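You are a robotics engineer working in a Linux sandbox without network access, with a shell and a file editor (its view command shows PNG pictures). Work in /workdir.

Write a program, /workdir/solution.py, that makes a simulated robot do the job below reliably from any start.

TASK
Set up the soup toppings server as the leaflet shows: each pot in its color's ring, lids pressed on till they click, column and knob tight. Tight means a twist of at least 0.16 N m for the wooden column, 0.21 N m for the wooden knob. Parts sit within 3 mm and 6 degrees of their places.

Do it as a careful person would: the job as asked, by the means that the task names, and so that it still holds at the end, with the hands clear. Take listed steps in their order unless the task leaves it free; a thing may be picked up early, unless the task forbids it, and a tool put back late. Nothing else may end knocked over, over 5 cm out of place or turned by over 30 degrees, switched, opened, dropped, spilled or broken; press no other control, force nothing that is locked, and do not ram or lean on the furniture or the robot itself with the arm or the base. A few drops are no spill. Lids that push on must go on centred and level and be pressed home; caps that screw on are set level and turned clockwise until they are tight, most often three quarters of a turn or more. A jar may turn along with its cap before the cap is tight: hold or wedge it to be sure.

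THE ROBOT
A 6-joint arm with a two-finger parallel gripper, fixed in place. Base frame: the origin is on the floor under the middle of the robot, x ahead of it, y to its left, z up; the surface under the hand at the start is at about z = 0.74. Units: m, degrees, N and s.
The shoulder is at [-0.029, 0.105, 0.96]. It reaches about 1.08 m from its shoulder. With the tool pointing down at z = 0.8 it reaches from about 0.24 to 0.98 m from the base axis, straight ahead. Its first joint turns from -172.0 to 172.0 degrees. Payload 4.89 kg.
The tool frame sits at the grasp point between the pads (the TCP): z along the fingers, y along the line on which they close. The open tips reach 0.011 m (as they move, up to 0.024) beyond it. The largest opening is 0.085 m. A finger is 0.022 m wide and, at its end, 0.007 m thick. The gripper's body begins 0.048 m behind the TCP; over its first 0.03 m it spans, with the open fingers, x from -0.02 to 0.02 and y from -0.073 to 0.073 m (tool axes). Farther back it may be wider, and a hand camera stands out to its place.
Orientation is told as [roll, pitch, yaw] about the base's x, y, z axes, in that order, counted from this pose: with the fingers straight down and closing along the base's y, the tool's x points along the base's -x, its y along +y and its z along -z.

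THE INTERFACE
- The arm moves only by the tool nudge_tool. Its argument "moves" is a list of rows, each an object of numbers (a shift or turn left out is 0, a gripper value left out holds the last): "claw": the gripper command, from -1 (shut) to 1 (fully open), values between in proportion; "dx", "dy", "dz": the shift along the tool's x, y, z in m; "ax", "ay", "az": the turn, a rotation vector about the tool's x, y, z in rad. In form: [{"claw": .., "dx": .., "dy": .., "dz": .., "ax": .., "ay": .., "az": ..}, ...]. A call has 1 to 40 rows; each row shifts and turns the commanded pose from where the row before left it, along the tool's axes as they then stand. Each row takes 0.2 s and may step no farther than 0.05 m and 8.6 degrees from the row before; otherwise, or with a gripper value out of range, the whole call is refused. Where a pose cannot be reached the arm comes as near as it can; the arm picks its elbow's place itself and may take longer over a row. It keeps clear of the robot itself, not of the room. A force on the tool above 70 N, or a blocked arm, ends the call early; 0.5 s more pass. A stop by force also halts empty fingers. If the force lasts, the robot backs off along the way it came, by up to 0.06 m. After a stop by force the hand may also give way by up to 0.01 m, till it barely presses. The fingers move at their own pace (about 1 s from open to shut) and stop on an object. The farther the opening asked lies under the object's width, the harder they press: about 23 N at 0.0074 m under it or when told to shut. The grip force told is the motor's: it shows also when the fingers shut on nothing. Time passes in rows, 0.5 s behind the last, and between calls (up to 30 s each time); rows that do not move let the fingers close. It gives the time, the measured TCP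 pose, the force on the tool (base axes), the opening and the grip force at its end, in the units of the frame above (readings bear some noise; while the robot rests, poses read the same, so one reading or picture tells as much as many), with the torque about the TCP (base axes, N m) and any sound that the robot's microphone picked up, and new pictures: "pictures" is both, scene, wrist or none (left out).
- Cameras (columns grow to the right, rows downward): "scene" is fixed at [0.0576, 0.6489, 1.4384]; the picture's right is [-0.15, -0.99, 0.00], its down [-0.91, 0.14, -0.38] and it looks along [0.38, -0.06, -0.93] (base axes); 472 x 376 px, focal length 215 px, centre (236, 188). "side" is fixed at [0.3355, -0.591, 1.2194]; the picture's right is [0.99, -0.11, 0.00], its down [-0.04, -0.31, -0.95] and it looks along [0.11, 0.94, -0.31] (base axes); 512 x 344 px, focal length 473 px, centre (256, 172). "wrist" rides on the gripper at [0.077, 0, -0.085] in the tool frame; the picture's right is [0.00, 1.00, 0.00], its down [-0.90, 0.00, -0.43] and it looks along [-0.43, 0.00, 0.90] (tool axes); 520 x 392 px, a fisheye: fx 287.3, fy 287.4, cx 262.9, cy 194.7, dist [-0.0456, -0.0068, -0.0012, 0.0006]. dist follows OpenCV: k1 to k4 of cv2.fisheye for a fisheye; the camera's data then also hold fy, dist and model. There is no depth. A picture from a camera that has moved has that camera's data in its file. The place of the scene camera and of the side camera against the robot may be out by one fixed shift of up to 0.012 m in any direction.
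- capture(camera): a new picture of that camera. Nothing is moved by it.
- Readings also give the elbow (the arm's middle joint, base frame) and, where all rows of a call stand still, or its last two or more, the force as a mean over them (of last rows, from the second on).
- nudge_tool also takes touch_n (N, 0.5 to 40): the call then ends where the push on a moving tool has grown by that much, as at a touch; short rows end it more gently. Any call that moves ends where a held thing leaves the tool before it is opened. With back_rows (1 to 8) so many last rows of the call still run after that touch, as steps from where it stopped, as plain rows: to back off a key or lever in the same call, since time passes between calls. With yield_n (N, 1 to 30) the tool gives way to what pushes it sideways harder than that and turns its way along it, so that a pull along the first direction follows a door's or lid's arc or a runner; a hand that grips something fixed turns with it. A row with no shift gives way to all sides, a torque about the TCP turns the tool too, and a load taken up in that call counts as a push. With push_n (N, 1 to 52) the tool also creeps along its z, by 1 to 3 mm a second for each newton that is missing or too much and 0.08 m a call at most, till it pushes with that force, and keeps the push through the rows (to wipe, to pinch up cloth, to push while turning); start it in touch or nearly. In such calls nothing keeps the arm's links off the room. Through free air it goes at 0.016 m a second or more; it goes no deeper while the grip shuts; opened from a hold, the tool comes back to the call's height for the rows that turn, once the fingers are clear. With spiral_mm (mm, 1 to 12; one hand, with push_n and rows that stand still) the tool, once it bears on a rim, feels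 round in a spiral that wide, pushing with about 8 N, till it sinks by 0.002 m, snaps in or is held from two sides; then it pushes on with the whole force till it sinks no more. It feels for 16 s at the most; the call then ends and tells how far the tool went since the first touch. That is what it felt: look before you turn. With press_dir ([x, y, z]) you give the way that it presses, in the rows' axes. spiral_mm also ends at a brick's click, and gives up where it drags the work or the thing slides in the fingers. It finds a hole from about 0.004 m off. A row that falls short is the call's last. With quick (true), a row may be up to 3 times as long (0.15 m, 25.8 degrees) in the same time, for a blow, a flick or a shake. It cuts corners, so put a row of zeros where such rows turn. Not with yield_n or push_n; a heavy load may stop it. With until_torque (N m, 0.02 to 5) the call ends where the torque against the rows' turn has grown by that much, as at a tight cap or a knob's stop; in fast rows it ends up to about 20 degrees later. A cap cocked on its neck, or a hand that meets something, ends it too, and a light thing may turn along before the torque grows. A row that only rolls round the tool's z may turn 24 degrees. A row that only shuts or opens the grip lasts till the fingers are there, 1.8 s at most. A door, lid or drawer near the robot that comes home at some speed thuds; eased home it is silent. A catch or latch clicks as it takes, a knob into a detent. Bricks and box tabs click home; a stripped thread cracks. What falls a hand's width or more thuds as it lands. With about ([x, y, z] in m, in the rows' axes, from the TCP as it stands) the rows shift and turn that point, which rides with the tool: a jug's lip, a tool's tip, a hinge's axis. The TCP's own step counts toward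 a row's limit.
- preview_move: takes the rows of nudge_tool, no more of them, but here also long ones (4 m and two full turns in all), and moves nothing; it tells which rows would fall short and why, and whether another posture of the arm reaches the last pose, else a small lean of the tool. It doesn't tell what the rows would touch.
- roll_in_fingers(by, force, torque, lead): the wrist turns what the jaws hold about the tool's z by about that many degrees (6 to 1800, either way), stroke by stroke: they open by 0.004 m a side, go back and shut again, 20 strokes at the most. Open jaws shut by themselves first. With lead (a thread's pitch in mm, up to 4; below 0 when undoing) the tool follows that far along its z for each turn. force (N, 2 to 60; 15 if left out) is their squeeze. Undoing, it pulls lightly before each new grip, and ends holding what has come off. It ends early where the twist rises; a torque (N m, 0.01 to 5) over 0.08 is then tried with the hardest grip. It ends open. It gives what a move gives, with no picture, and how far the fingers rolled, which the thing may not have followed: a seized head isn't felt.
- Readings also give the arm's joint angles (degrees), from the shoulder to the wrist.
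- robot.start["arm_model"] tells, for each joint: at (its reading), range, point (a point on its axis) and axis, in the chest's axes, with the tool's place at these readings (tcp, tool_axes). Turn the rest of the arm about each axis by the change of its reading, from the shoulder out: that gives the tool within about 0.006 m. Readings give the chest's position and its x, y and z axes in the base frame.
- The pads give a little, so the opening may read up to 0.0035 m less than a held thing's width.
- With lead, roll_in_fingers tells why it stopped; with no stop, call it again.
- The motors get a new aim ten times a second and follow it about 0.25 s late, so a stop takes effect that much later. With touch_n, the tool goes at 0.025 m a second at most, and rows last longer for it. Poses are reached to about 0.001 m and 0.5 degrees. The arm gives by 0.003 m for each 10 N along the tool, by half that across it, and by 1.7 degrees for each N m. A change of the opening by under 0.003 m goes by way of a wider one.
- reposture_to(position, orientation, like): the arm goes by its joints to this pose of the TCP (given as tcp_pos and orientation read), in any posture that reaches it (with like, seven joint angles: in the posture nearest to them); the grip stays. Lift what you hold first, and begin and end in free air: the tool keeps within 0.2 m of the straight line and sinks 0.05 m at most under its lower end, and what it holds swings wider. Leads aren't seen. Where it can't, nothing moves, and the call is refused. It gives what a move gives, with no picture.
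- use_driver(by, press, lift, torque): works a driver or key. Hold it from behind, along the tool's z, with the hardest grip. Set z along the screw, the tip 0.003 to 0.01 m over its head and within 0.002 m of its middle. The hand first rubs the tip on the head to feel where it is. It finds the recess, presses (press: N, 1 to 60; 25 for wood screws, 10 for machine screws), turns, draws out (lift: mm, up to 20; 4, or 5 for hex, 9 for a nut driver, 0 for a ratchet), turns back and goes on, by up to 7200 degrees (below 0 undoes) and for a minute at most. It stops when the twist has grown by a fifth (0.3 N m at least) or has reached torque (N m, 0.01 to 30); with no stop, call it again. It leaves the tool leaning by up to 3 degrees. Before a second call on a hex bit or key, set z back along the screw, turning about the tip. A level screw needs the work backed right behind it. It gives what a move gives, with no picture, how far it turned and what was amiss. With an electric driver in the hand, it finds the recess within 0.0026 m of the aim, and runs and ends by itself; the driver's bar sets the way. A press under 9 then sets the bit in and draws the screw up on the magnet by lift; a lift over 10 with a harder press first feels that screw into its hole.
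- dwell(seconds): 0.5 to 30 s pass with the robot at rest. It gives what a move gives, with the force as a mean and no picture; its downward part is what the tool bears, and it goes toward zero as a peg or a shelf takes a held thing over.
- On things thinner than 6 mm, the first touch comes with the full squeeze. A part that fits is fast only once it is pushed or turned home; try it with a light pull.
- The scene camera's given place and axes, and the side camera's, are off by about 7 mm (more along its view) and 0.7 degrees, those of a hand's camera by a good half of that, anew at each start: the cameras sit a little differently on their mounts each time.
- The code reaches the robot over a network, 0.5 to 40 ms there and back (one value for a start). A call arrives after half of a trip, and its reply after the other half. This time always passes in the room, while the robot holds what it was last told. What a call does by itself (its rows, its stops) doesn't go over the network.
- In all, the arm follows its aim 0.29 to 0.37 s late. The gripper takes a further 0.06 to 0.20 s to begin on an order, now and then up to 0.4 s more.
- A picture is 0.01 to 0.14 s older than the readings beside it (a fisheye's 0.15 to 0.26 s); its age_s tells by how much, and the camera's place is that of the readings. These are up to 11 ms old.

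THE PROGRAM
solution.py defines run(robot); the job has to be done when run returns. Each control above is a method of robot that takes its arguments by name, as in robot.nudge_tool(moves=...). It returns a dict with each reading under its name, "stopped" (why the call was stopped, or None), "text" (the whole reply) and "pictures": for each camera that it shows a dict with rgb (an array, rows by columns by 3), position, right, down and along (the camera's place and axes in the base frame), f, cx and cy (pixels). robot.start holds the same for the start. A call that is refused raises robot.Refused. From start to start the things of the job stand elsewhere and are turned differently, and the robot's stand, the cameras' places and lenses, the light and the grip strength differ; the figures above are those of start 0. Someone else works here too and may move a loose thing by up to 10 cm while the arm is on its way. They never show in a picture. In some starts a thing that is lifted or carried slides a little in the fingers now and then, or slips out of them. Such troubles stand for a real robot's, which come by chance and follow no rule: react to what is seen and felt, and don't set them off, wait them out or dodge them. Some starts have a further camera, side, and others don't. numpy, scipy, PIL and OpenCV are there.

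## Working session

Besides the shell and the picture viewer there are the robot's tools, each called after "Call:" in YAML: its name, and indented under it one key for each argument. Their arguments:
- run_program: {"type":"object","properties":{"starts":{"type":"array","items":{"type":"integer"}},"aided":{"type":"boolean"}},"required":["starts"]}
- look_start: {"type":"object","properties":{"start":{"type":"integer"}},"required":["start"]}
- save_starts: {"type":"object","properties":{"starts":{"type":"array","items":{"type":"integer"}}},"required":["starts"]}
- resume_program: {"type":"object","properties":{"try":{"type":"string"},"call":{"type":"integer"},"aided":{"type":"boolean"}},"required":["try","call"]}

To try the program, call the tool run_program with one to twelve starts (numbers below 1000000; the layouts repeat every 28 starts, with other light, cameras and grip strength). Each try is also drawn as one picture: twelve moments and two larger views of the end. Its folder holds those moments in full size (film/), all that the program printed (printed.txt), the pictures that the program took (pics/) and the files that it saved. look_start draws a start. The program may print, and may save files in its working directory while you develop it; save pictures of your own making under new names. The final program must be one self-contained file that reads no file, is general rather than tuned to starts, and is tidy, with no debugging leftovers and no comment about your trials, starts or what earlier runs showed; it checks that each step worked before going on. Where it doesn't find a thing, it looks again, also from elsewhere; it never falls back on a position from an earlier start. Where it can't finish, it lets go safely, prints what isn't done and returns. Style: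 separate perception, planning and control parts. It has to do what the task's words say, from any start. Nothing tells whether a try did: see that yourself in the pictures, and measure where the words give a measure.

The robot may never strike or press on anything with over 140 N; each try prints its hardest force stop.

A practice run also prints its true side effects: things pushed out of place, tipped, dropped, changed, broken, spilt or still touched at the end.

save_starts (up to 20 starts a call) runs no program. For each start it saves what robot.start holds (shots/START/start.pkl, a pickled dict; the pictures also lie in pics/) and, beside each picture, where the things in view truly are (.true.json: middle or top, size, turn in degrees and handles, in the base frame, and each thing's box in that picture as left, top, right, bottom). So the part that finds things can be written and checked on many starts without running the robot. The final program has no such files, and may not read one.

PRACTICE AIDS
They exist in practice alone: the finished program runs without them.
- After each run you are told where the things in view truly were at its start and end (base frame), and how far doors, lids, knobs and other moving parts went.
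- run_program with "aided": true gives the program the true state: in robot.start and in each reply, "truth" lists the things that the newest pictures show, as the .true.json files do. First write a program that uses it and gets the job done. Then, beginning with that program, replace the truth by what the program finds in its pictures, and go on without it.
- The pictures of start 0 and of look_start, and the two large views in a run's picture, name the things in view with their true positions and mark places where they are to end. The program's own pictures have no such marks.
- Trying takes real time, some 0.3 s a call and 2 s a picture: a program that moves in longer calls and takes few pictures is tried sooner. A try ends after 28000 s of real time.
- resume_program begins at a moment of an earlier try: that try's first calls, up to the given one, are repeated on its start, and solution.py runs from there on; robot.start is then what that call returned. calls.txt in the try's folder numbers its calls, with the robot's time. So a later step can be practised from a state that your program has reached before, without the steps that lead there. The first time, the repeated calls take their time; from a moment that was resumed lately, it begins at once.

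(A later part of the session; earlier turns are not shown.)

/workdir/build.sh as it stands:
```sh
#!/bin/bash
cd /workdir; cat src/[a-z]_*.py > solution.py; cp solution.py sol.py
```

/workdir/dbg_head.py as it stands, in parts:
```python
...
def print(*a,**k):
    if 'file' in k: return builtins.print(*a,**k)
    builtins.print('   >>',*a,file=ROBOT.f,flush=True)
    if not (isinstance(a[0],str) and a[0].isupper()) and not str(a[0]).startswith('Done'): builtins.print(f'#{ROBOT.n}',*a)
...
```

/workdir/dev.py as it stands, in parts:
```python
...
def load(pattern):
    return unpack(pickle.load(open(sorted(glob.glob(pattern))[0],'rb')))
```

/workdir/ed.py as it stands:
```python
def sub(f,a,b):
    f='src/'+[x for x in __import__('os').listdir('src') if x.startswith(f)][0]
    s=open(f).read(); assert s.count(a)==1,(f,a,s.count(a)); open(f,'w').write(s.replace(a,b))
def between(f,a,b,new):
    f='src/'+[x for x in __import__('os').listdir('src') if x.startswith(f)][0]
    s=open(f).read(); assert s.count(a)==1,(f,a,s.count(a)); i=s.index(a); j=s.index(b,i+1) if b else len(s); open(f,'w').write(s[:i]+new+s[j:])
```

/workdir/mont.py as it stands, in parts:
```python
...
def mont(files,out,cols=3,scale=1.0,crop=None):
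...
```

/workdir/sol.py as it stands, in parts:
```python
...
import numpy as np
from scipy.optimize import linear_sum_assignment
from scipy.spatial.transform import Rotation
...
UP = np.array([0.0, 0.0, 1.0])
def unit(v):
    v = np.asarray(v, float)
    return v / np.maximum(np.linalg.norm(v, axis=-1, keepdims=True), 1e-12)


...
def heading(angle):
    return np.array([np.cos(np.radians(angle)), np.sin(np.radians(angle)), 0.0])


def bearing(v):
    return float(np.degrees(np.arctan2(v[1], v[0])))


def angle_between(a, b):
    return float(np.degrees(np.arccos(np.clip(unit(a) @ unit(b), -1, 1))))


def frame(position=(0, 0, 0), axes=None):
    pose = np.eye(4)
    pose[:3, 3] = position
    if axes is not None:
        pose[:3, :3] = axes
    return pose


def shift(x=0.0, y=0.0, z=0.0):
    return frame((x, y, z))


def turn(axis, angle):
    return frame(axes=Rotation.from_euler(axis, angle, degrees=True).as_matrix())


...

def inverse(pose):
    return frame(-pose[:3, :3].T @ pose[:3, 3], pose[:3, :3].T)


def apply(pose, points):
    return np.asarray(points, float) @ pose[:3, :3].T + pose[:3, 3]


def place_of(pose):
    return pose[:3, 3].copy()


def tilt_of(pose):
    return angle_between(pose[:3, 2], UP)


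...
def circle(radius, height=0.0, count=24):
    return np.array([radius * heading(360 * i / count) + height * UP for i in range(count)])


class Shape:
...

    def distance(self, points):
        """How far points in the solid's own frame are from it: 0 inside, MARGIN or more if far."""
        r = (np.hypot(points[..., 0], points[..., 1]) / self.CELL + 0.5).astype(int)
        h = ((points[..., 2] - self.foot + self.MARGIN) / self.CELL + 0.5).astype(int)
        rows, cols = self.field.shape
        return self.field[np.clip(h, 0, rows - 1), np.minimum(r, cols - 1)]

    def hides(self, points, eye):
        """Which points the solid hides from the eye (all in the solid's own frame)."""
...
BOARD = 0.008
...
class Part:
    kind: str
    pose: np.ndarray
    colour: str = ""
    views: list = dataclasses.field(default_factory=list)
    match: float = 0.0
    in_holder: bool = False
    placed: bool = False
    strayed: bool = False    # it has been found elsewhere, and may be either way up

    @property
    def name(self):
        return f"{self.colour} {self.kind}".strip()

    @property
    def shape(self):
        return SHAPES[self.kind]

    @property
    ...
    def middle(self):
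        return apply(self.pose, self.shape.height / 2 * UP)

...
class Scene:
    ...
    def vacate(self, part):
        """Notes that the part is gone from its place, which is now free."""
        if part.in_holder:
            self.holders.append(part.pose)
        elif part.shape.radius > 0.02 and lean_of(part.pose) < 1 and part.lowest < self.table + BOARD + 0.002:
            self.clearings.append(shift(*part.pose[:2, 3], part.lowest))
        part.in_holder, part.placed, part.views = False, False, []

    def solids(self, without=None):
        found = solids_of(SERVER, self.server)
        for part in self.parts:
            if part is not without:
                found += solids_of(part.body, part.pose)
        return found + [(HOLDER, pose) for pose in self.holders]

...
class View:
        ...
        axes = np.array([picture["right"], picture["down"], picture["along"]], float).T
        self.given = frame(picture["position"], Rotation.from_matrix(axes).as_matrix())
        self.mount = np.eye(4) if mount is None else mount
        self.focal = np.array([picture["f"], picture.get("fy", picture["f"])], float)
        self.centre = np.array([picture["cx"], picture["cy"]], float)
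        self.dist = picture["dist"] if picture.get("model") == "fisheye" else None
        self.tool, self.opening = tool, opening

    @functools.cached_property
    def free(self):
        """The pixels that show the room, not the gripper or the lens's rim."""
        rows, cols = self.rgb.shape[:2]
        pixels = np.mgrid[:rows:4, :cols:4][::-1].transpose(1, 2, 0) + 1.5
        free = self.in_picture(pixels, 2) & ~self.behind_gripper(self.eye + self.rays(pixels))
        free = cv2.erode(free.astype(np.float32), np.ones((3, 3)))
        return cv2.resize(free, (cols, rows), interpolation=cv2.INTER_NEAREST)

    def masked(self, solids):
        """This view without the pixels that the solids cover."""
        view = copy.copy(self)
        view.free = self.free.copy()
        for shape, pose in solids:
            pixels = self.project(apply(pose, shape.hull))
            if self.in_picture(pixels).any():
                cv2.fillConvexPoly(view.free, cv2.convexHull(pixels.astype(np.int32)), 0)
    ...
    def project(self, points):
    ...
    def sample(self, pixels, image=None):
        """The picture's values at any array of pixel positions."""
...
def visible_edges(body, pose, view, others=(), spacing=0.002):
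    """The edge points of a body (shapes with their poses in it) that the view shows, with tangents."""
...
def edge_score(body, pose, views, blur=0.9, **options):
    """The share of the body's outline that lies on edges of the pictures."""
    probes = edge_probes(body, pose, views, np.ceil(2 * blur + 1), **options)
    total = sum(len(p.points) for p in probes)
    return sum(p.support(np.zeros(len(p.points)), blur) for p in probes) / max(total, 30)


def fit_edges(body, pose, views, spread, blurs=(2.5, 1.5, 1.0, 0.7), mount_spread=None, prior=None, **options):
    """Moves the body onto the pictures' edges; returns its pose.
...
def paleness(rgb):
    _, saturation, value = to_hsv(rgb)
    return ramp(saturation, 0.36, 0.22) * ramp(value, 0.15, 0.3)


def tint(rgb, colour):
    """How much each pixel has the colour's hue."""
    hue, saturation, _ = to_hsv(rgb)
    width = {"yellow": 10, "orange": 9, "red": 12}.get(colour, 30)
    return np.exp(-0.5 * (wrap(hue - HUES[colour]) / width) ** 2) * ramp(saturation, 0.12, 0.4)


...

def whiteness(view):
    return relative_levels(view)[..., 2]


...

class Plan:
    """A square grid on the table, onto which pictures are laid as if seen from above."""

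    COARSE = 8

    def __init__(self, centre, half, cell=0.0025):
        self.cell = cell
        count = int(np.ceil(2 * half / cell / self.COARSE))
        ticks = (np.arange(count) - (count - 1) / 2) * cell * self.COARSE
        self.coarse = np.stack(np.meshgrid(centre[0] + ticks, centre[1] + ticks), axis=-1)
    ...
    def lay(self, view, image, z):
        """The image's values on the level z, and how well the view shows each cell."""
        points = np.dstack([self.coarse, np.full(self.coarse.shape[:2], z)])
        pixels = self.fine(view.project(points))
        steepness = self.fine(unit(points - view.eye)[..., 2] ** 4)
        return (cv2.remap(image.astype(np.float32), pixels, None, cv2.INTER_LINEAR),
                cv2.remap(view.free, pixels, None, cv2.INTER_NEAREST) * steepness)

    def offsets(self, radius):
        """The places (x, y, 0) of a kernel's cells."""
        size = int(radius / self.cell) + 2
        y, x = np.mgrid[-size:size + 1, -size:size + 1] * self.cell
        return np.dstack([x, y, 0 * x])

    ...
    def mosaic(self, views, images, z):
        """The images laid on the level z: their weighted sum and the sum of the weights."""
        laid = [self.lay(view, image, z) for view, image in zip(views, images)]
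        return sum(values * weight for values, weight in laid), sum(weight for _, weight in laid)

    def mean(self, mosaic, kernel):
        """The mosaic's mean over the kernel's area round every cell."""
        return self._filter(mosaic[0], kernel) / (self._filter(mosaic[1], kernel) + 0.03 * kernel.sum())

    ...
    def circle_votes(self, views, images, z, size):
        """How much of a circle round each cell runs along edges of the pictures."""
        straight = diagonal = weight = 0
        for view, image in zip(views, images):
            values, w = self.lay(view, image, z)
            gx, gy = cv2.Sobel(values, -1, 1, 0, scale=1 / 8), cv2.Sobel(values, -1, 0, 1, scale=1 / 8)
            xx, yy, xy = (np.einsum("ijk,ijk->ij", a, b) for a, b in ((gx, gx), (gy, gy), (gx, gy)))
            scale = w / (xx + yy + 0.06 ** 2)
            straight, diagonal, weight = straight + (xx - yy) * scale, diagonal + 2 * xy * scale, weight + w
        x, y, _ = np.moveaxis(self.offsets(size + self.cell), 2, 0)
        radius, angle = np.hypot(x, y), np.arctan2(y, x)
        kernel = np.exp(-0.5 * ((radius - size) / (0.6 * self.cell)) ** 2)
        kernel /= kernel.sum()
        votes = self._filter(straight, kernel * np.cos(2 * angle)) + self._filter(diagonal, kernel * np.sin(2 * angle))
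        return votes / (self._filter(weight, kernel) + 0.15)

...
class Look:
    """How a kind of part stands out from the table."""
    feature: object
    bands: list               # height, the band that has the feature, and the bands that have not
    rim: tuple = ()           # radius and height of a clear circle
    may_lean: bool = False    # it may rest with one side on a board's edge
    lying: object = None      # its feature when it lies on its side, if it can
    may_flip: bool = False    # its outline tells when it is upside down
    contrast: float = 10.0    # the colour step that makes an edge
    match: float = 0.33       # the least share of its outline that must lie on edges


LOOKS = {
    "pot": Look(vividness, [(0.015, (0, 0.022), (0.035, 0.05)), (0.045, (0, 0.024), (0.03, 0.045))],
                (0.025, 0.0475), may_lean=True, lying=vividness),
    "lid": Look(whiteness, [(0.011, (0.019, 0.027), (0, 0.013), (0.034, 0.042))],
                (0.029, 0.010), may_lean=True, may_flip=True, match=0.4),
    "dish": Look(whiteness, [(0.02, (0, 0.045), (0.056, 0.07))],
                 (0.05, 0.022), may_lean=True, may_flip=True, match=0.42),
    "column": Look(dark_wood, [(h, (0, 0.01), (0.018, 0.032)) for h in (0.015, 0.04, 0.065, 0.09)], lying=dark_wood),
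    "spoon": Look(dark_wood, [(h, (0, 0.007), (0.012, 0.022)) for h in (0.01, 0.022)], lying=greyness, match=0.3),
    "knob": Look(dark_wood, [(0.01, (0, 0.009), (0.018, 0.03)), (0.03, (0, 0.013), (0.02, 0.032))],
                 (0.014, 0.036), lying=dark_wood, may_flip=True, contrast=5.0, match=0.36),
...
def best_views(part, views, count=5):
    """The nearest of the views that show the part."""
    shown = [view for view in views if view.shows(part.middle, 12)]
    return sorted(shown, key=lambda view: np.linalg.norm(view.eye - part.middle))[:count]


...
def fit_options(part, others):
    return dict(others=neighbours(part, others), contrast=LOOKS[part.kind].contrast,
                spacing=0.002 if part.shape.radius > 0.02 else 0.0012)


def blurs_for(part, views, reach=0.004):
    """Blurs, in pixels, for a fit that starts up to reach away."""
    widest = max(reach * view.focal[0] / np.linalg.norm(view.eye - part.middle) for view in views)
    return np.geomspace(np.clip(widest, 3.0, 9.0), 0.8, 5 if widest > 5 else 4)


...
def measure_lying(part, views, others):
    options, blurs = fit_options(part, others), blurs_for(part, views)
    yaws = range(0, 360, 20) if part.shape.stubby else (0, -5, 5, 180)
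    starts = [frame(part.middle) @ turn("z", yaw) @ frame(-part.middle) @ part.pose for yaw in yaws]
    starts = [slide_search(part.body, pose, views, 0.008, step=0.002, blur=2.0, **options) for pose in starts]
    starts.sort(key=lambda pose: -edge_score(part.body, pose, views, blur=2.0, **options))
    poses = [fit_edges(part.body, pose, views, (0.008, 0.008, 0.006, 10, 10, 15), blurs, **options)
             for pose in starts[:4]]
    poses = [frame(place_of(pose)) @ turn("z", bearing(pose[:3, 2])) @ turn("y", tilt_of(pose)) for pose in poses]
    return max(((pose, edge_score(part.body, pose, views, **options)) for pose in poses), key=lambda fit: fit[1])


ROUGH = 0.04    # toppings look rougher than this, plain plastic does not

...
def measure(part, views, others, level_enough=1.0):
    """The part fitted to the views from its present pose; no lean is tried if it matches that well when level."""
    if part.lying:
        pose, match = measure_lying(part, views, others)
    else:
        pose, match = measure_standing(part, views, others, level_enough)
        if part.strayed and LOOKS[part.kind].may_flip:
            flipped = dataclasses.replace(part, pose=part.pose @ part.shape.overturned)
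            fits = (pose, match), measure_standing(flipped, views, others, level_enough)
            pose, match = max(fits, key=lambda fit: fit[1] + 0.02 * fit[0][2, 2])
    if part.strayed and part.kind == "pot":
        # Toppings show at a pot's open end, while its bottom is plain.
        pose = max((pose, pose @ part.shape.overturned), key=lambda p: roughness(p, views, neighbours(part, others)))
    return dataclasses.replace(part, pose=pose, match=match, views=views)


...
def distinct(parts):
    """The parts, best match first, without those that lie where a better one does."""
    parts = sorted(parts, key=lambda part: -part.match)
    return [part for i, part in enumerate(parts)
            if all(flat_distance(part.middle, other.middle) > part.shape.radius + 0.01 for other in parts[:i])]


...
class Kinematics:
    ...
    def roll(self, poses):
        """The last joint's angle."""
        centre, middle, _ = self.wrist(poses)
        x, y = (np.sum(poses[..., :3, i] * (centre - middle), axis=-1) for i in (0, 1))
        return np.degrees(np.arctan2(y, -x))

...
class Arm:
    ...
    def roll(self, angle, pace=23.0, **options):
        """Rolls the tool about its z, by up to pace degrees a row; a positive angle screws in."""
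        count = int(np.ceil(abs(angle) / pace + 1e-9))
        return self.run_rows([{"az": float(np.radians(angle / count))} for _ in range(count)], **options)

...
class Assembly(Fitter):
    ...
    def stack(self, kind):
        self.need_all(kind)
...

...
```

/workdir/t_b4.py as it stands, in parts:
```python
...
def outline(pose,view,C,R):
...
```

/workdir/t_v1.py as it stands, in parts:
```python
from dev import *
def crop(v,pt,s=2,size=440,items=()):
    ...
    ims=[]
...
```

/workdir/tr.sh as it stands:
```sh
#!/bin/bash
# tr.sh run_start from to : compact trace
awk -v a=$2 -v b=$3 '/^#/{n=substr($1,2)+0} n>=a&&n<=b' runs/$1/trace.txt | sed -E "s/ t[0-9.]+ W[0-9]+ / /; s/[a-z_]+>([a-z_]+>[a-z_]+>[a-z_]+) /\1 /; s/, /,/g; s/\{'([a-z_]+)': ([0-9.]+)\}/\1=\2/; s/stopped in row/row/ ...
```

```bash
cd /workdir; ./tr.sh 020_start27 682 692 170;  ./tr.sh 020_start27 724 728 170; ./tr.sh 020_start27 735 739 170; ./tr.sh 020_start28 134 146 150; cat > t_v12.py <<'E'
from t_v1 import *
ims=[]
part,seat,views=load('runs/020_start28/d0198_seated.pkl')
for v in views: ims.append(crop(v,part.middle,1.0,500))
part,views,scene=load('runs/020_start27/d0724_examine.pkl')
for v in views: ims.append(crop(v,part.middle,1.6,500,items=[(part.body,part.pose)]))
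mont(ims,'v/v1.png',3)
E
python3 - < t_v12.py
```

```text
#682 grasp>travel [0.2896,0.7917,0.9007] [0.1,-0.3,134.1] F[0.0,-0.3,0.4] T[0.0,0.02,-0.06] w0.0323 
#683 take>grasp touch_n=3 [0.2902,0.7918,0.835] [-0.2,0.2,134.0] F[-0.4,0.0,-0.2] T[0.04,-0.01,0.01] w0.0323 
#684 grasp>settle touch_n=4 [0.2901,0.7913,0.8302] [-0.2,0.1,134.0] F[0.4,0.4,0.4] T[0.0,0.01,-0.01] w0.0323 
#685 take>grasp>set_opening [0.2901,0.7912,0.8302] [-0.2,0.1,134.0] F[0.14,-0.02,-0.26] T[-0.01,0.0,-0.01] w0.0087 
#686 pick_up>take [0.2899,0.7907,0.8648] [-0.2,0.1,134.0] F[0.7,-0.5,0.7] T[0.01,0.02,0.0] w0.0087 
#687 look_from>travel [0.2898,0.7905,0.8979] [-0.2,0.2,134.0] F[0.8,1.1,-0.4] T[-0.04,0.06,-0.02] w0.0087 
#688 look_from>travel [0.399,0.4785,0.8945] [0.1,-0.3,129.7] F[0.9,0.1,0.7] T[0.02,-0.02,-0.01] w0.0 row 11: the held thing left the tool 
 >> The spoon slipped out of the fingers; looking for it.
#689 install>find_dropped>set_opening [0.399,0.4785,0.8945] [0.1,-0.3,129.7] F[-0.14,0.09,-0.18] T[0.03,-0.01,-0.02] w0.016 
#690 find_dropped>withdraw [0.398,0.4784,0.9639] [0.0,-0.3,129.7] F[-0.3,-0.8,-0.8] T[-0.01,0.01,0.0] w0.016 
#691 look_from>travel [0.3676,0.5122,0.9301] [0.2,16.9,130.2] F[-0.5,1.0,0.8] T[-0.03,0.04,-0.02] w0.0854 
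#692 look_at>look_from>view [0.3677,0.5121,0.9301] [0.2,16.9,130.2] F[-0.05,-0.09,-0.21] T[-0.01,0.0,-0.04] w0.0854 PIC 
#724 look_at>look_from>view [0.3557,0.4794,0.8436] [0.3,-15.0,53.1] F[0.1,-0.08,0.04] T[0.0,0.0,0.01] w0.0854 PIC 
 >> EXAMINE spoon [0.3557 0.5406 0.7446] [ 0.2 -1.4 0. ] t87 m0.45
 >> INBOWL 0.73 [-1.3 1.3 0. ]
 >> GRIP spoon lay cost 0.1 pitch 90 open 0.032 turn 30
#725 grasp>travel [0.3561,0.5358,0.8365] [-0.4,2.7,93.3] F[0.4,0.5,0.2] T[0.02,-0.01,0.01] w0.032 
#726 take>grasp touch_n=3 [0.3559,0.5326,0.7716] [0.3,2.9,93.3] F[0.1,-0.1,2.5] T[0.02,0.06,0.02] w0.032 
#727 grasp>settle touch_n=4 [0.3561,0.5326,0.7716] [0.4,2.8,93.3] F[0.2,0.1,1.4] T[0.0,0.02,-0.03] w0.032 row 2: touch 
#728 take>grasp [0.3563,0.535,0.8337] [-0.2,2.9,93.3] F[-0.1,-0.5,0.2] T[0.03,0.01,-0.02] w0.032 
 >> GRIP spoon lay cost 20.0 pitch 90 open 0.032 turn 30
#735 look_at>look_from>view [0.3556,0.4791,0.8458] [0.1,-15.4,53.3] F[0.2,-0.19,0.11] T[-0.01,0.05,0.0] w0.0851 PIC 
 >> EXAMINE spoon [0.3558 0.5406 0.7446] [ 0.3 -1.6 0.1] t88 m0.41
 >> INBOWL 0.76 [-0.7 2. 0. ]
 >> GRIP spoon lay cost 20.1 pitch 90 open 0.032 turn 30
#736 grasp>travel [0.3558,0.5353,0.8356] [0.0,2.7,93.1] F[0.5,0.1,-0.5] T[-0.02,0.01,0.01] w0.0327 
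#737 take>grasp touch_n=3 [0.3568,0.5352,0.7717] [0.0,2.6,93.0] F[-0.1,-0.2,-0.2] T[0.03,0.01,-0.01] w0.0318 
#738 grasp>settle touch_n=4 [0.3567,0.535,0.7717] [0.1,2.6,93.0] F[-0.4,-0.5,0.3] T[0.0,0.0,0.01] w0.0323 row 2: touch 
#739 take>grasp [0.3549,0.5362,0.8359] [-0.1,2.5,93.0] F[-0.6,-1.0,-0.5] T[0.02,-0.01,0.02] w0.0323 
 >> GRIP spoon lay cost 40.0 pitch 90 open 0.032 turn 30
#134 grasp>travel [0.0766,0.5386,0.8581] [0.1,0.1,110.4] F[0.4,0.0,0.6] T[0.03,-0.01,0.01] w0.0644 
#135 take>grasp touch_n=3 [0.0803,0.5388,0.7927] [0.2,0.1,110.3] F[-0.4,0.1,-0.1] T[0.04,-0.02,0.0] w0.0644 
#136 grasp>settle touch_n=4 [0.079,0.5379,0.7886] [-0.5,-0.2,109.8] F[-0.3,0.4,-0.6] T[0.02,0.0,0.0] w0.0644 
#137 take>grasp>set_opening [0.079,0.5379,0.7888] [-0.5,-0.2,109.8] F[0.13,0.03,0.03] T[0.0,0.02,0.01] w0.0495 
#138 pick_up>take [0.0777,0.5374,0.8231] [-0.5,-0.2,109.8] F[-0.2,-0.6,-0.7] T[0.01,0.02,0.0] w0.0495 
#139 look_from>travel [0.1041,0.539,0.8879] [-0.2,-0.4,95.2] F[0.8,-0.5,-0.2] T[0.03,0.05,0.0] w0.0002 row 7: the held thing left the tool 
 >> The purple pot slipped out of the fingers; looking for it.
#140 install>find_dropped>set_opening [0.1034,0.5389,0.8873] [-0.1,-0.3,95.3] F[-0.03,0.01,-0.27] T[0.01,-0.01,-0.01] w0.0569 
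#141 find_dropped>withdraw [0.1043,0.5404,0.9556] [-0.1,-0.3,95.3] F[-0.6,0.1,-0.7] T[0.01,0.01,-0.02] w0.0569 
#142 look_from>travel [0.0835,0.5197,0.9809] [0.0,-0.2,40.5] F[0.7,-0.6,-0.1] T[0.04,-0.01,0.0] w0.085 
#143 look_at>look_from>view [0.0836,0.5196,0.9808] [0.0,-0.2,40.6] F[-0.19,0.3,0.1] T[0.0,0.03,0.01] w0.085 PIC 
#144 look_from>travel [0.1038,0.5265,1.0197] [0.0,5.2,85.1] F[0.1,0.3,0.2] T[-0.01,-0.01,0.0] w0.085 
#145 look_at>look_from>view [0.1038,0.5265,1.0197] [0.0,5.2,85.1] F[0.27,-0.25,-0.07] T[0.01,-0.03,-0.01] w0.085 PIC 
#146 look_from>travel [0.1201,0.5186,0.9801] [0.0,-0.3,130.4] F[0.1,0.6,-0.3] T[0.01,0.02,0.04] w0.085 
```

View /workdir/v/v1.png

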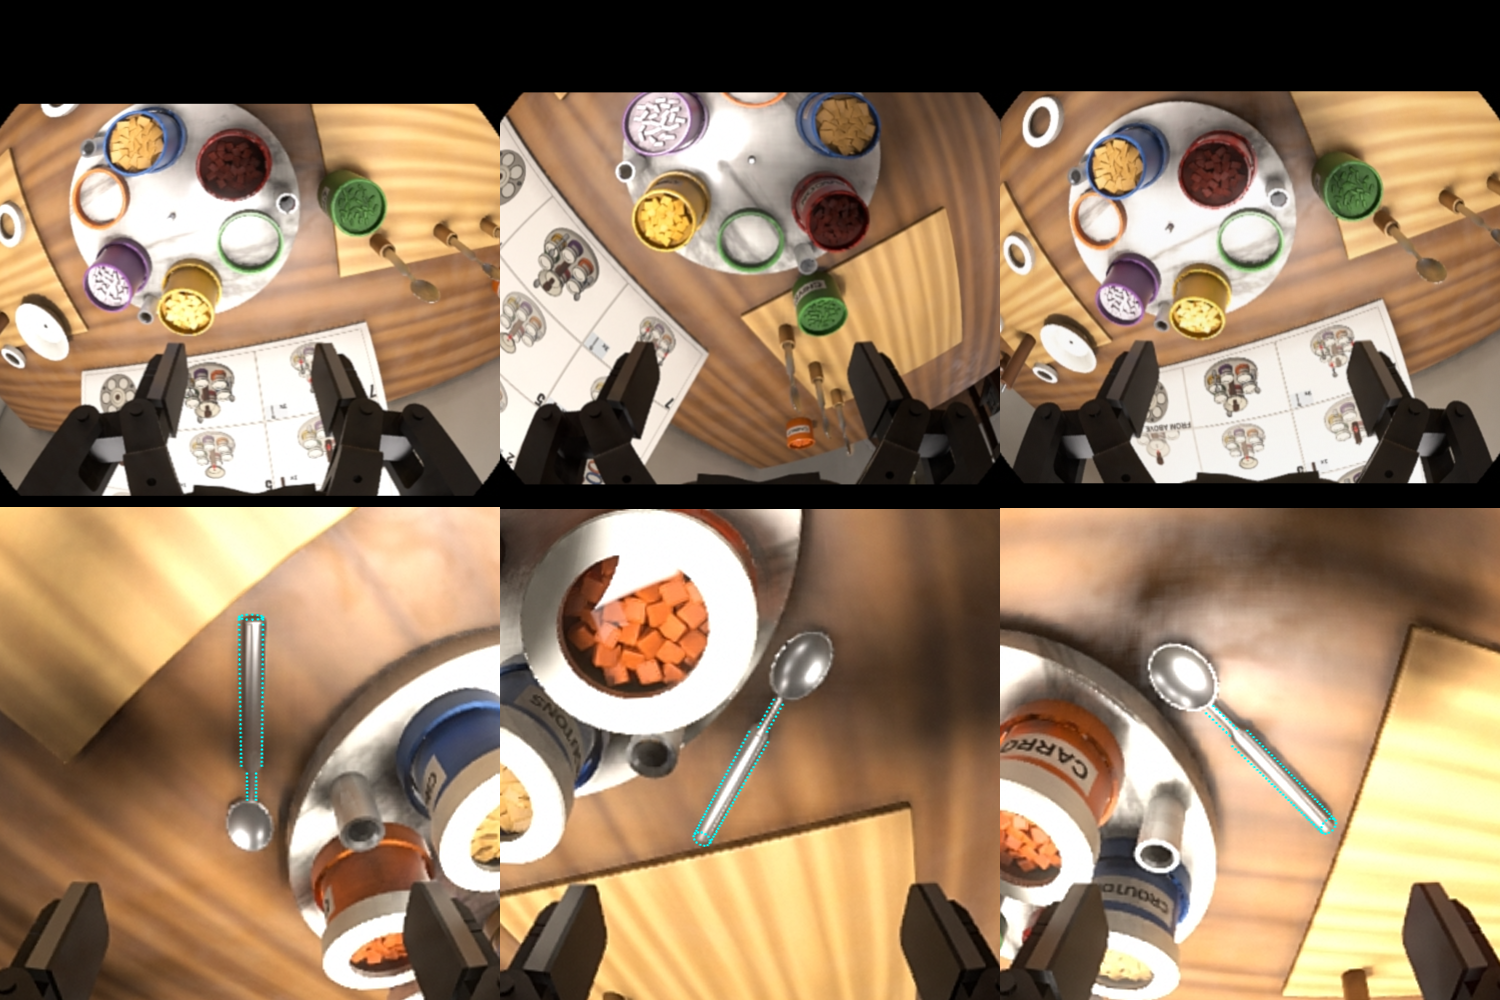

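```bash
cd /workdir; for f in runs/01[3-7]_*/trace.txt runs/02*/trace.txt; do grep -B2 -H "left the tool" $f | sed -E 's/trace.txt[-:]//; s/runs\///; s/ W[0-9]+//; s/ F\[[^]]*\] T\[[^]]*\]//; s/, /,/g; s/[a-z_]+>([a-z_]+>[a-z_]+>[a-z_]+) /\1 /' | grep "left the" | cut -c1-170;  grep -h "slipped" $f | cut -c1-40 | tr '\n' ' '; done 2>/dev/null | grep -v '^$' | head -70
```

```text
014_start0/#307 t612.5 press_lid>withdraw>move r5  [0.475,0.6047,0.8496] [0.4,-0.1,40.5] w0.0394  stopped in row 4: the held thing left the tool 
   >> The lid slipped out of the fingers 015_start21/#476 t731.0 take>lift>move r4  [0.557,0.5643,0.9326] [-37.7,0.2,26.7] w0.0  stopped in row 4: the held thing left the tool 
   >> The dish slipped out of the finger 017_start17/#257 t555.3 look_from>travel>move r16  [0.4948,0.355,0.8562] [3.2,6.2,-18.4] w0.0001  stopped in row 9: the held thing left the tool 
017_start17/#384 t737.7 press_home>withdraw>move r5  [0.3245,0.5956,0.8539] [-0.2,-0.1,-54.6] w0.043  stopped in row 4: the held thing left the tool 
017_start17/#462 t893.1 press_home>withdraw>move r5  [0.3253,0.5931,0.8496] [0.1,0.2,-84.5] w0.0516  stopped in row 4: the held thing left the tool 
   >> The lid slipped out of the fingers 017_start2/#280 t592.5 look_from>travel>move r11  [0.7288,0.1538,0.8573] [0.7,-0.4,-45.4] w0.0  stopped in row 8: the held thing left the tool 
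017_start2/#562 t1533.5 look_from>travel>move r12  [0.6426,0.0017,0.9193] [0.0,2.2,34.0] w0.0  stopped in row 12: the held thing left the tool thud
   >> The lid slipped out of the fingers    >> The hand could not be taken clear:    >> The column slipped out of the fing 020_start27/#688 t1307.7 look_from>travel>move r11  [0.399,0.4785,0.8945] [0.1,-0.3,129.7] w0.0  stopped in row 11: the held thing left the tool 
   >> The spoon slipped out of the finge 020_start28/#139 t281.9 look_from>travel>move r34  [0.1041,0.539,0.8879] [-0.2,-0.4,95.2] w0.0002  stopped in row 7: the held thing left the tool 
020_start28/#191 t393.8 look_from>travel>move r14  [0.4086,0.6279,0.866] [0.2,-8.1,30.6] w0.0001  stopped in row 14: the held thing left the tool 
   >> The purple pot slipped out of the     >> The green pot slipped out of the f 020_start33/#46 t119.4 look_from>travel>move r24  [0.4102,0.4369,0.8647] [-0.1,0.0,-3.1] w0.0001  stopped in row 15: the held thing left the tool 
   >> The yellow pot slipped out of the  
```

```bash
cd /workdir; cp -r src src_bak20; cat > src/f_fallen.py <<'E'


# ======================================================================================
# Perception: a part that has come down on or against other things
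# ======================================================================================

class Landing:
    """A grid over the place where a part may have come down."""

    CELL = 0.003
    HALF = 0.18
    DEPTH = 0.2

    def __init__(self, centre, table):
        self.corner = np.r_[centre[:2] - self.HALF, table]
        self.size = (np.array([2 * self.HALF, 2 * self.HALF, self.DEPTH]) / self.CELL).astype(int)

    def cells_of(self, points):
        return np.round((points - self.corner) / self.CELL).astype(int)

    def relief(self, solids, border):
        """The height of the solids, or else of the table, over each cell and over a border of more cells."""
        heights = np.full(self.size[:2] + 2 * border, self.corner[2] + BOARD / 2, np.float32)
        points = np.concatenate([apply(pose, shape.skin(self.CELL / 2)) for shape, pose in solids])
        cells = self.cells_of(points)[:, :2] + border
        inside = ((cells >= 0) & (cells < heights.shape)).all(axis=1)
        np.maximum.at(heights, tuple(cells[inside].T), points[inside, 2])
        return heights

    def rests(self, shape, solids):
        """The poses in which the shape can rest: turned a little any way, its middle would lie higher.

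        They come as pairs: a stance with its middle at the origin, and the places for that middle.
        """
        border = int(np.hypot(shape.radius, shape.height / 2) / self.CELL) + 2
        heights, (rows, cols) = self.relief(solids, border), self.size[:2]
        step = 10 if shape.stubby else 6
        stances = np.array([[turn("z", yaw) @ turn("y", tilt) @ shift(z=-shape.height / 2)
                             for yaw in range(0, 360, step)] for tilt in range(0, 181, step)])
        levels = np.zeros(stances.shape[:2] + (rows, cols), np.float32)
        for index in np.ndindex(stances.shape[:2]):
            points = apply(stances[index], shape.skin(self.CELL))
            points = points[np.argsort(points[:, 2])]
            cells = np.trunc(points[:, :2] / self.CELL).astype(int) + border
            for k in np.unique(cells @ (2 * border, 1), return_index=True)[1]:
                i, j = cells[k]
                np.maximum(levels[index], heights[i:i + rows, j:j + cols] - np.float32(points[k, 2]), out=levels[index])
        lowest = minimum_filter(levels, (3, 3, 1, 1), mode=("nearest", "wrap", "nearest", "nearest"))
        resting = levels < lowest + 0.0007
        resting[[0, -1], 1:] = False
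        for index in np.ndindex(stances.shape[:2]):
            xy = self.corner[:2] + np.argwhere(resting[index]) * self.CELL
            yield stances[index], np.c_[xy, levels[index][resting[index]]]

    def volume(self, views, images):
        """For each cell of the space over the grid, the mean of the images' values in the views that show it."""
        points = self.corner + np.indices(self.size).transpose(1, 2, 3, 0) * self.CELL
        total = count = 0
        for view, image in zip(views, images):
            values, seen = np.moveaxis(view.sample(view.project(points), np.dstack([image, view.free])), -1, 0)
            total, count = total + values * seen, count + seen
        return total / (count + 0.5)

    def mean_at(self, volume, points):
        return volume[tuple(np.moveaxis(np.clip(self.cells_of(points), 0, self.size - 1), -1, 0))].mean(axis=-1)


def evenly(values, count):
    return values[np.linspace(0, len(values) - 1, count).astype(int)]


@functools.cache
def outlines(shape):
    """The shape's visible edge points and tangents, as seen from its +x side, every ten degrees from above to below."""
    found = []
    for angle in range(0, 181, 10):
        eye = shape.height / 2 * UP + 0.3 * turn("y", angle)[:3, 2]
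        points, tangents, outward = shape.edges(eye, 0.002)
        shown = ~shape.hides(points + 0.0005 * outward, eye)
        found.append((evenly(points[shown], 32), evenly(tangents[shown], 32)))
    return np.array(found)


def strange_edges(view, solids):
    """The picture's edge directions, blurred, without the edges of the known solids."""
    strange = view.free.copy()
    for x, y in np.round(view.project(visible_edges(solids, np.eye(4), view, spacing=0.001)[0])).astype(int):
        cv2.circle(strange, (x, y), 2, 0, -1)
    return cv2.GaussianBlur(edge_directions(np.log(view.image + 30), 0.03) * strange[..., None], (0, 0), 1.5)


def outline_votes(shape, middles, axes, view, edges):
    """For each place and axis of the shape, how much of its outline runs along the edges."""
    rays = unit(view.eye - middles)
    cosine = np.sum(rays * axes, axis=1)
    toward = unit(rays - cosine[:, None] * axes)
    turned = np.stack([toward, np.cross(axes, toward), axes], axis=1)
    seen = outlines(shape)[np.round(np.degrees(np.arccos(np.clip(cosine, -1, 1))) / 10).astype(int)]
    points = middles[:, None] + (seen[:, 0] - shape.height / 2 * UP) @ turned
    pixels = view.project(points)
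    x, y = np.moveaxis(unit(view.project(points + 1e-4 * seen[:, 1] @ turned) - pixels), -1, 0)
    straight, diagonal = np.moveaxis(view.sample(pixels, edges), -1, 0)
    return np.mean(straight * (y * y - x * x) - diagonal * 2 * x * y, axis=1)


def spot_fallen(part, views, centre, scene, count):
    """Rough poses in which the part can rest near the centre, and which suit the pictures; best first."""
    shape, others, landing = part.shape, scene.solids(part), Landing(centre, scene.table)
    colours = [tint(view.image, part.colour) if part.colour else LOOKS[part.kind].surface(view) for view in views]
    volume, skin = landing.volume(views, np.float32(colours)), evenly(shape.skin(landing.CELL), 23)
    rows = []
    for stance, middles in landing.rests(shape, others):
        colour = landing.mean_at(volume, middles[:, None] + apply(stance, skin))
        rows.append(np.c_[middles, np.tile(stance[:3, 2], (len(middles), 1)), colour][colour > 0.1])
    rows = np.concatenate(rows)
    rows = rows[np.argsort(-rows[:, 6])[:200000]]
    middles, axes, score = rows[:, :3], rows[:, 3:6], np.zeros(len(rows))
    for view in views:
        edges = strange_edges(view, others)
        for first in range(0, len(rows), 5000):
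            some = slice(first, first + 5000)
            score[some] += outline_votes(shape, middles[some], axes[some], view, edges) * rows[some, 6]
    poses = []
    while len(poses) < count and score.max(initial=0) > 0:
        best = np.argmax(score)
        poses.append(along(middles[best], axes[best]) @ shift(z=-shape.height / 2))
        score[(np.linalg.norm(middles - middles[best], axis=1) < 0.01) & (axes @ axes[best] > 0.9)] = 0
    return poses


def is_at_rest(part, scene, without):
    """Whether the part, as measured, touches the table, a board or a known thing, and overlaps nothing."""
    skin = apply(part.pose, part.shape.skin(0.003))
    gaps = np.min([shape.distance(apply(inverse(pose), skin)) for shape, pose in scene.solids(without)], axis=0)
    height = part.lowest - scene.table
    return height > -0.007 and (height < BOARD + 0.007 or gaps.min() < 0.005) and np.mean(gaps == 0) < 0.1


def perches(part, views, centre, scene):
    """The part as it may rest on or against the known things near the centre, the likeliest guess first."""
    others, found = scene.solids(part), []
    for pose in spot_fallen(part, views, centre, scene, 12):
        guess = Part(part.kind, pose, part.colour, strayed=True, perched=True)
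        guess = measure(guess, best_views(guess, views, 6), others)
        print("PERCH", np.round(apply(pose, part.shape.height / 2 * UP), 3), round(tilt_of(pose)), np.round(guess.middle, 3), round(tilt_of(guess.pose)), round(guess.match, 2), is_at_rest(guess, scene, part))
        if guess.match > 0.85 * LOOKS[part.kind].match and is_at_rest(guess, scene, part):
            found.append(guess)
    return distinct(found)
E
python3 - <<'E'
from ed import *
sub('a_','from scipy.optimize','from scipy.ndimage import minimum_filter\nfrom scipy.optimize')
sub('b_','''def inverse(pose):''','''def along(position, axis):
    """A pose with its z along the axis and its y level."""
    return frame(position) @ turn("z", bearing(axis)) @ turn("y", angle_between(axis, UP))


def inverse(pose):''')
sub('b_','''    def distance(self, points):''','''    @functools.cache
    def skin(self, spacing):
        """Points all over the solid's surface; one that is not opaque counts as no thicker than at its foot."""
        corners = np.minimum(self.outline, (self.radius if self.opaque else self.outline[1, 0], np.inf))
        return np.concatenate([circle(r, h, int(2 * np.pi * r / spacing) + 1)
                               for a, b in zip(corners, np.roll(corners, -1, axis=0)) if a[0] + b[0] > 0
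                               for r, h in np.linspace(a, b, int(np.linalg.norm(b - a) / spacing) + 1, endpoint=False)])

    def distance(self, points):''')
sub('b_','''    return np.array([radius * heading(360 * i / count) + height * UP for i in range(count)])''','''    angles = np.linspace(0, 2 * np.pi, count, endpoint=False)
    return np.c_[radius * np.cos(angles), radius * np.sin(angles), np.full(count, height)]''')
sub('c_','''    strayed: bool = False    # it has been found elsewhere, and may be either way up
''','''    strayed: bool = False    # it has been found elsewhere, and may be either way up
    perched: bool = False    # it rests on or against another thing, at any slant
''')
sub('c_','part.in_holder, part.placed, part.views = False, False, []','part.in_holder, part.placed, part.perched, part.views = False, False, False, []')
sub('e_','''class Plan:
    """A square''','''def edge_directions(image, faint):
    """At each pixel, the cosine and sine of twice the edge normal's direction; they shrink where the edge is faint."""
    gx, gy = cv2.Sobel(image, -1, 1, 0, scale=1 / 8), cv2.Sobel(image, -1, 0, 1, scale=1 / 8)
    xx, yy, xy = (np.einsum("ijk,ijk->ij", a, b) for a, b in ((gx, gx), (gy, gy), (gx, gy)))
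    return np.dstack([xx - yy, 2 * xy]) / (xx + yy + faint ** 2)[..., None]


class Plan:
    """A square''')
between('e_','        straight = diagonal = weight = 0','        x, y, _ = np.moveaxis(self.offsets(size + self.cell), 2, 0)','''        laid = [self.lay(view, image, z) for view, image in zip(views, images)]
        straight, diagonal = cv2.split(sum(edge_directions(values, 0.06) * weight[..., None] for values, weight in laid))
        weight = sum(weight for _, weight in laid)
''')
sub('e_','''    feature: object
''','''    feature: object
    surface: object           # which pixels may show it, whatever lies round it
''')
sub('e_','"pot": Look(vividness, [','"pot": Look(vividness, vividness, [')
sub('e_','"lid": Look(whiteness, [','"lid": Look(whiteness, plainness, [')
sub('e_','"dish": Look(whiteness, [','"dish": Look(whiteness, plainness, [')
sub('e_','"column": Look(dark_wood, [','"column": Look(dark_wood, dark_wood, [')
sub('e_','"spoon": Look(dark_wood, [','"spoon": Look(dark_wood, plainness, [')
sub('e_','"knob": Look(dark_wood, [','"knob": Look(dark_wood, dark_wood, [')
sub('e_','''def whiteness(view):''','''def plainness(view):
    return paleness(view.image)


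def whiteness(view):''')
sub('e_','''    poses = [frame(place_of(pose)) @ turn("z", bearing(pose[:3, 2])) @ turn("y", tilt_of(pose)) for pose in poses]
''','''    poses = [along(place_of(pose), pose[:3, 2]) for pose in poses]
''')
sub('e_','''ROUGH = 0.04 ''','''def measure_perched(part, views, others):
    options, blurs = fit_options(part, others), blurs_for(part, views)
    starts = [part.pose, part.pose @ part.shape.overturned]
    poses = [fit_edges(part.body, pose, views, (0.008, 0.008, 0.008, 12, 12, 12), blurs, **options) for pose in starts]
    poses = [along(place_of(pose), pose[:3, 2]) for pose in poses]
    return max(((pose, edge_score(part.body, pose, views, **options)) for pose in poses), key=lambda fit: fit[1])


ROUGH = 0.04 ''')
sub('e_','''    if part.lying:
        pose, match = measure_lying''','''    if part.perched:
        pose, match = measure_perched(part, views, others)
    elif part.lying:
        pose, match = measure_lying''')
E
./build.sh; cat > t_f1.py <<'E'
from t_v1 import *
import time,sys,os
ims=[]
for f in os.environ['F'].split():
  for f in sorted(glob.glob(f)):
    vs,sc,i,c,tr=load(f)
    part=sc.parts[i]
    t0=time.time(); g=perches(part,vs,np.r_[c,0],sc)
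    print(f[5:],len(vs),f'{time.time()-t0:.0f}s',[f'{np.round(p.middle,3)} t{tilt_of(p.pose):.0f} m{p.match:.2f}' for p in g],flush=True)
    for p in g[:1]:
        ims+=[crop(v,p.middle,2.5,380,items=[(p.body,p.pose)]) for v in p.views[:2]]
if ims: mont(ims,'v/v1.png',4)
E
F="runs/019_start10/d0114_where_spoon.pkl runs/020_start27/d0710_where*.pkl" python3 - < t_f1.py
```

```text
PERCH [0.411 0.55  0.76 ] 78 [0.413 0.55  0.756] 82 0.45 False
PERCH [0.555 0.763 0.802] 6 [0.569 0.788 0.781] 45 0.44 True
PERCH [0.402 0.544 0.766] 72 [0.412 0.55  0.757] 82 0.45 False
PERCH [0.411 0.532 0.766] 72 [0.409 0.548 0.762] 102 0.36 True
PERCH [0.546 0.754 0.802] 6 [0.569 0.787 0.781] 45 0.44 True
PERCH [0.405 0.553 0.761] 102 [0.413 0.55  0.756] 82 0.45 False
PERCH [0.405 0.559 0.76 ] 78 [0.413 0.55  0.756] 82 0.45 False
PERCH [0.42  0.538 0.766] 72 [0.415 0.547 0.757] 111 0.39 True
PERCH [0.399 0.568 0.759] 102 [0.401 0.571 0.754] 92 0.49 False
PERCH [0.414 0.544 0.763] 108 [0.413 0.55  0.756] 82 0.45 False
PERCH [0.423 0.526 0.769] 72 [0.418 0.538 0.76 ] 80 0.35 False
PERCH [0.555 0.763 0.799] 180 [0.569 0.788 0.781] 46 0.44 True
019_start10/d0114_where_spoon.pkl 4 23s ['[0.569 0.788 0.781] t46 m0.44', '[0.415 0.547 0.757] t111 m0.39']
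PERCH [0.359 0.485 0.749] 90 [0.359 0.483 0.744] 90 0.54 True
PERCH [0.359 0.506 0.749] 90 [0.358 0.513 0.743] 88 0.53 True
PERCH [0.359 0.485 0.749] 90 [0.359 0.483 0.744] 90 0.54 True
PERCH [0.356 0.497 0.749] 90 [0.358 0.493 0.744] 89 0.53 True
PERCH [0.362 0.47  0.749] 90 [0.359 0.483 0.744] 90 0.54 True
PERCH [0.356 0.518 0.749] 90 [0.358 0.513 0.743] 88 0.53 True
PERCH [0.362 0.458 0.749] 90 [0.365 0.454 0.746] 87 0.44 True
PERCH [0.356 0.509 0.749] 90 [0.358 0.513 0.743] 88 0.53 True
PERCH [0.353 0.476 0.749] 90 [0.359 0.483 0.743] 90 0.54 True
PERCH [0.362 0.473 0.749] 90 [0.359 0.483 0.744] 90 0.54 True
PERCH [0.359 0.53  0.749] 90 [0.356 0.528 0.743] 83 0.45 False
PERCH [0.362 0.461 0.749] 90 [0.365 0.454 0.745] 88 0.44 True
020_start27/d0710_where_spoon.pkl 4 27s ['[0.359 0.483 0.744] t90 m0.54', '[0.358 0.513 0.743] t88 m0.53', '[0.365 0.454 0.745] t88 m0.44']
```

```bash
cd /workdir; cat > t_v13.py <<'E'
from t_v1 import *
vs,sc,i,c,tr=load('runs/019_start10/d0114_where_spoon.pkl')
ims=[]
m=np.array([0.412,0.549,0.761])
for v in vs: ims.append(crop(v,m,2.6,400))
for v in vs:
    e=strange_edges(v,sc.solids(sc.parts[i])); w=copy.copy(v)
    w.rgb=np.uint8(np.clip(np.dstack([128+200*e[...,0],128+200*e[...,1],128+0*e[...,0]]),0,255))
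    ims.append(crop(w,m,2.6,400))
mont(ims,'v/v1.png',4)
E
python3 - < t_v13.py
```

```text
(no output)
```

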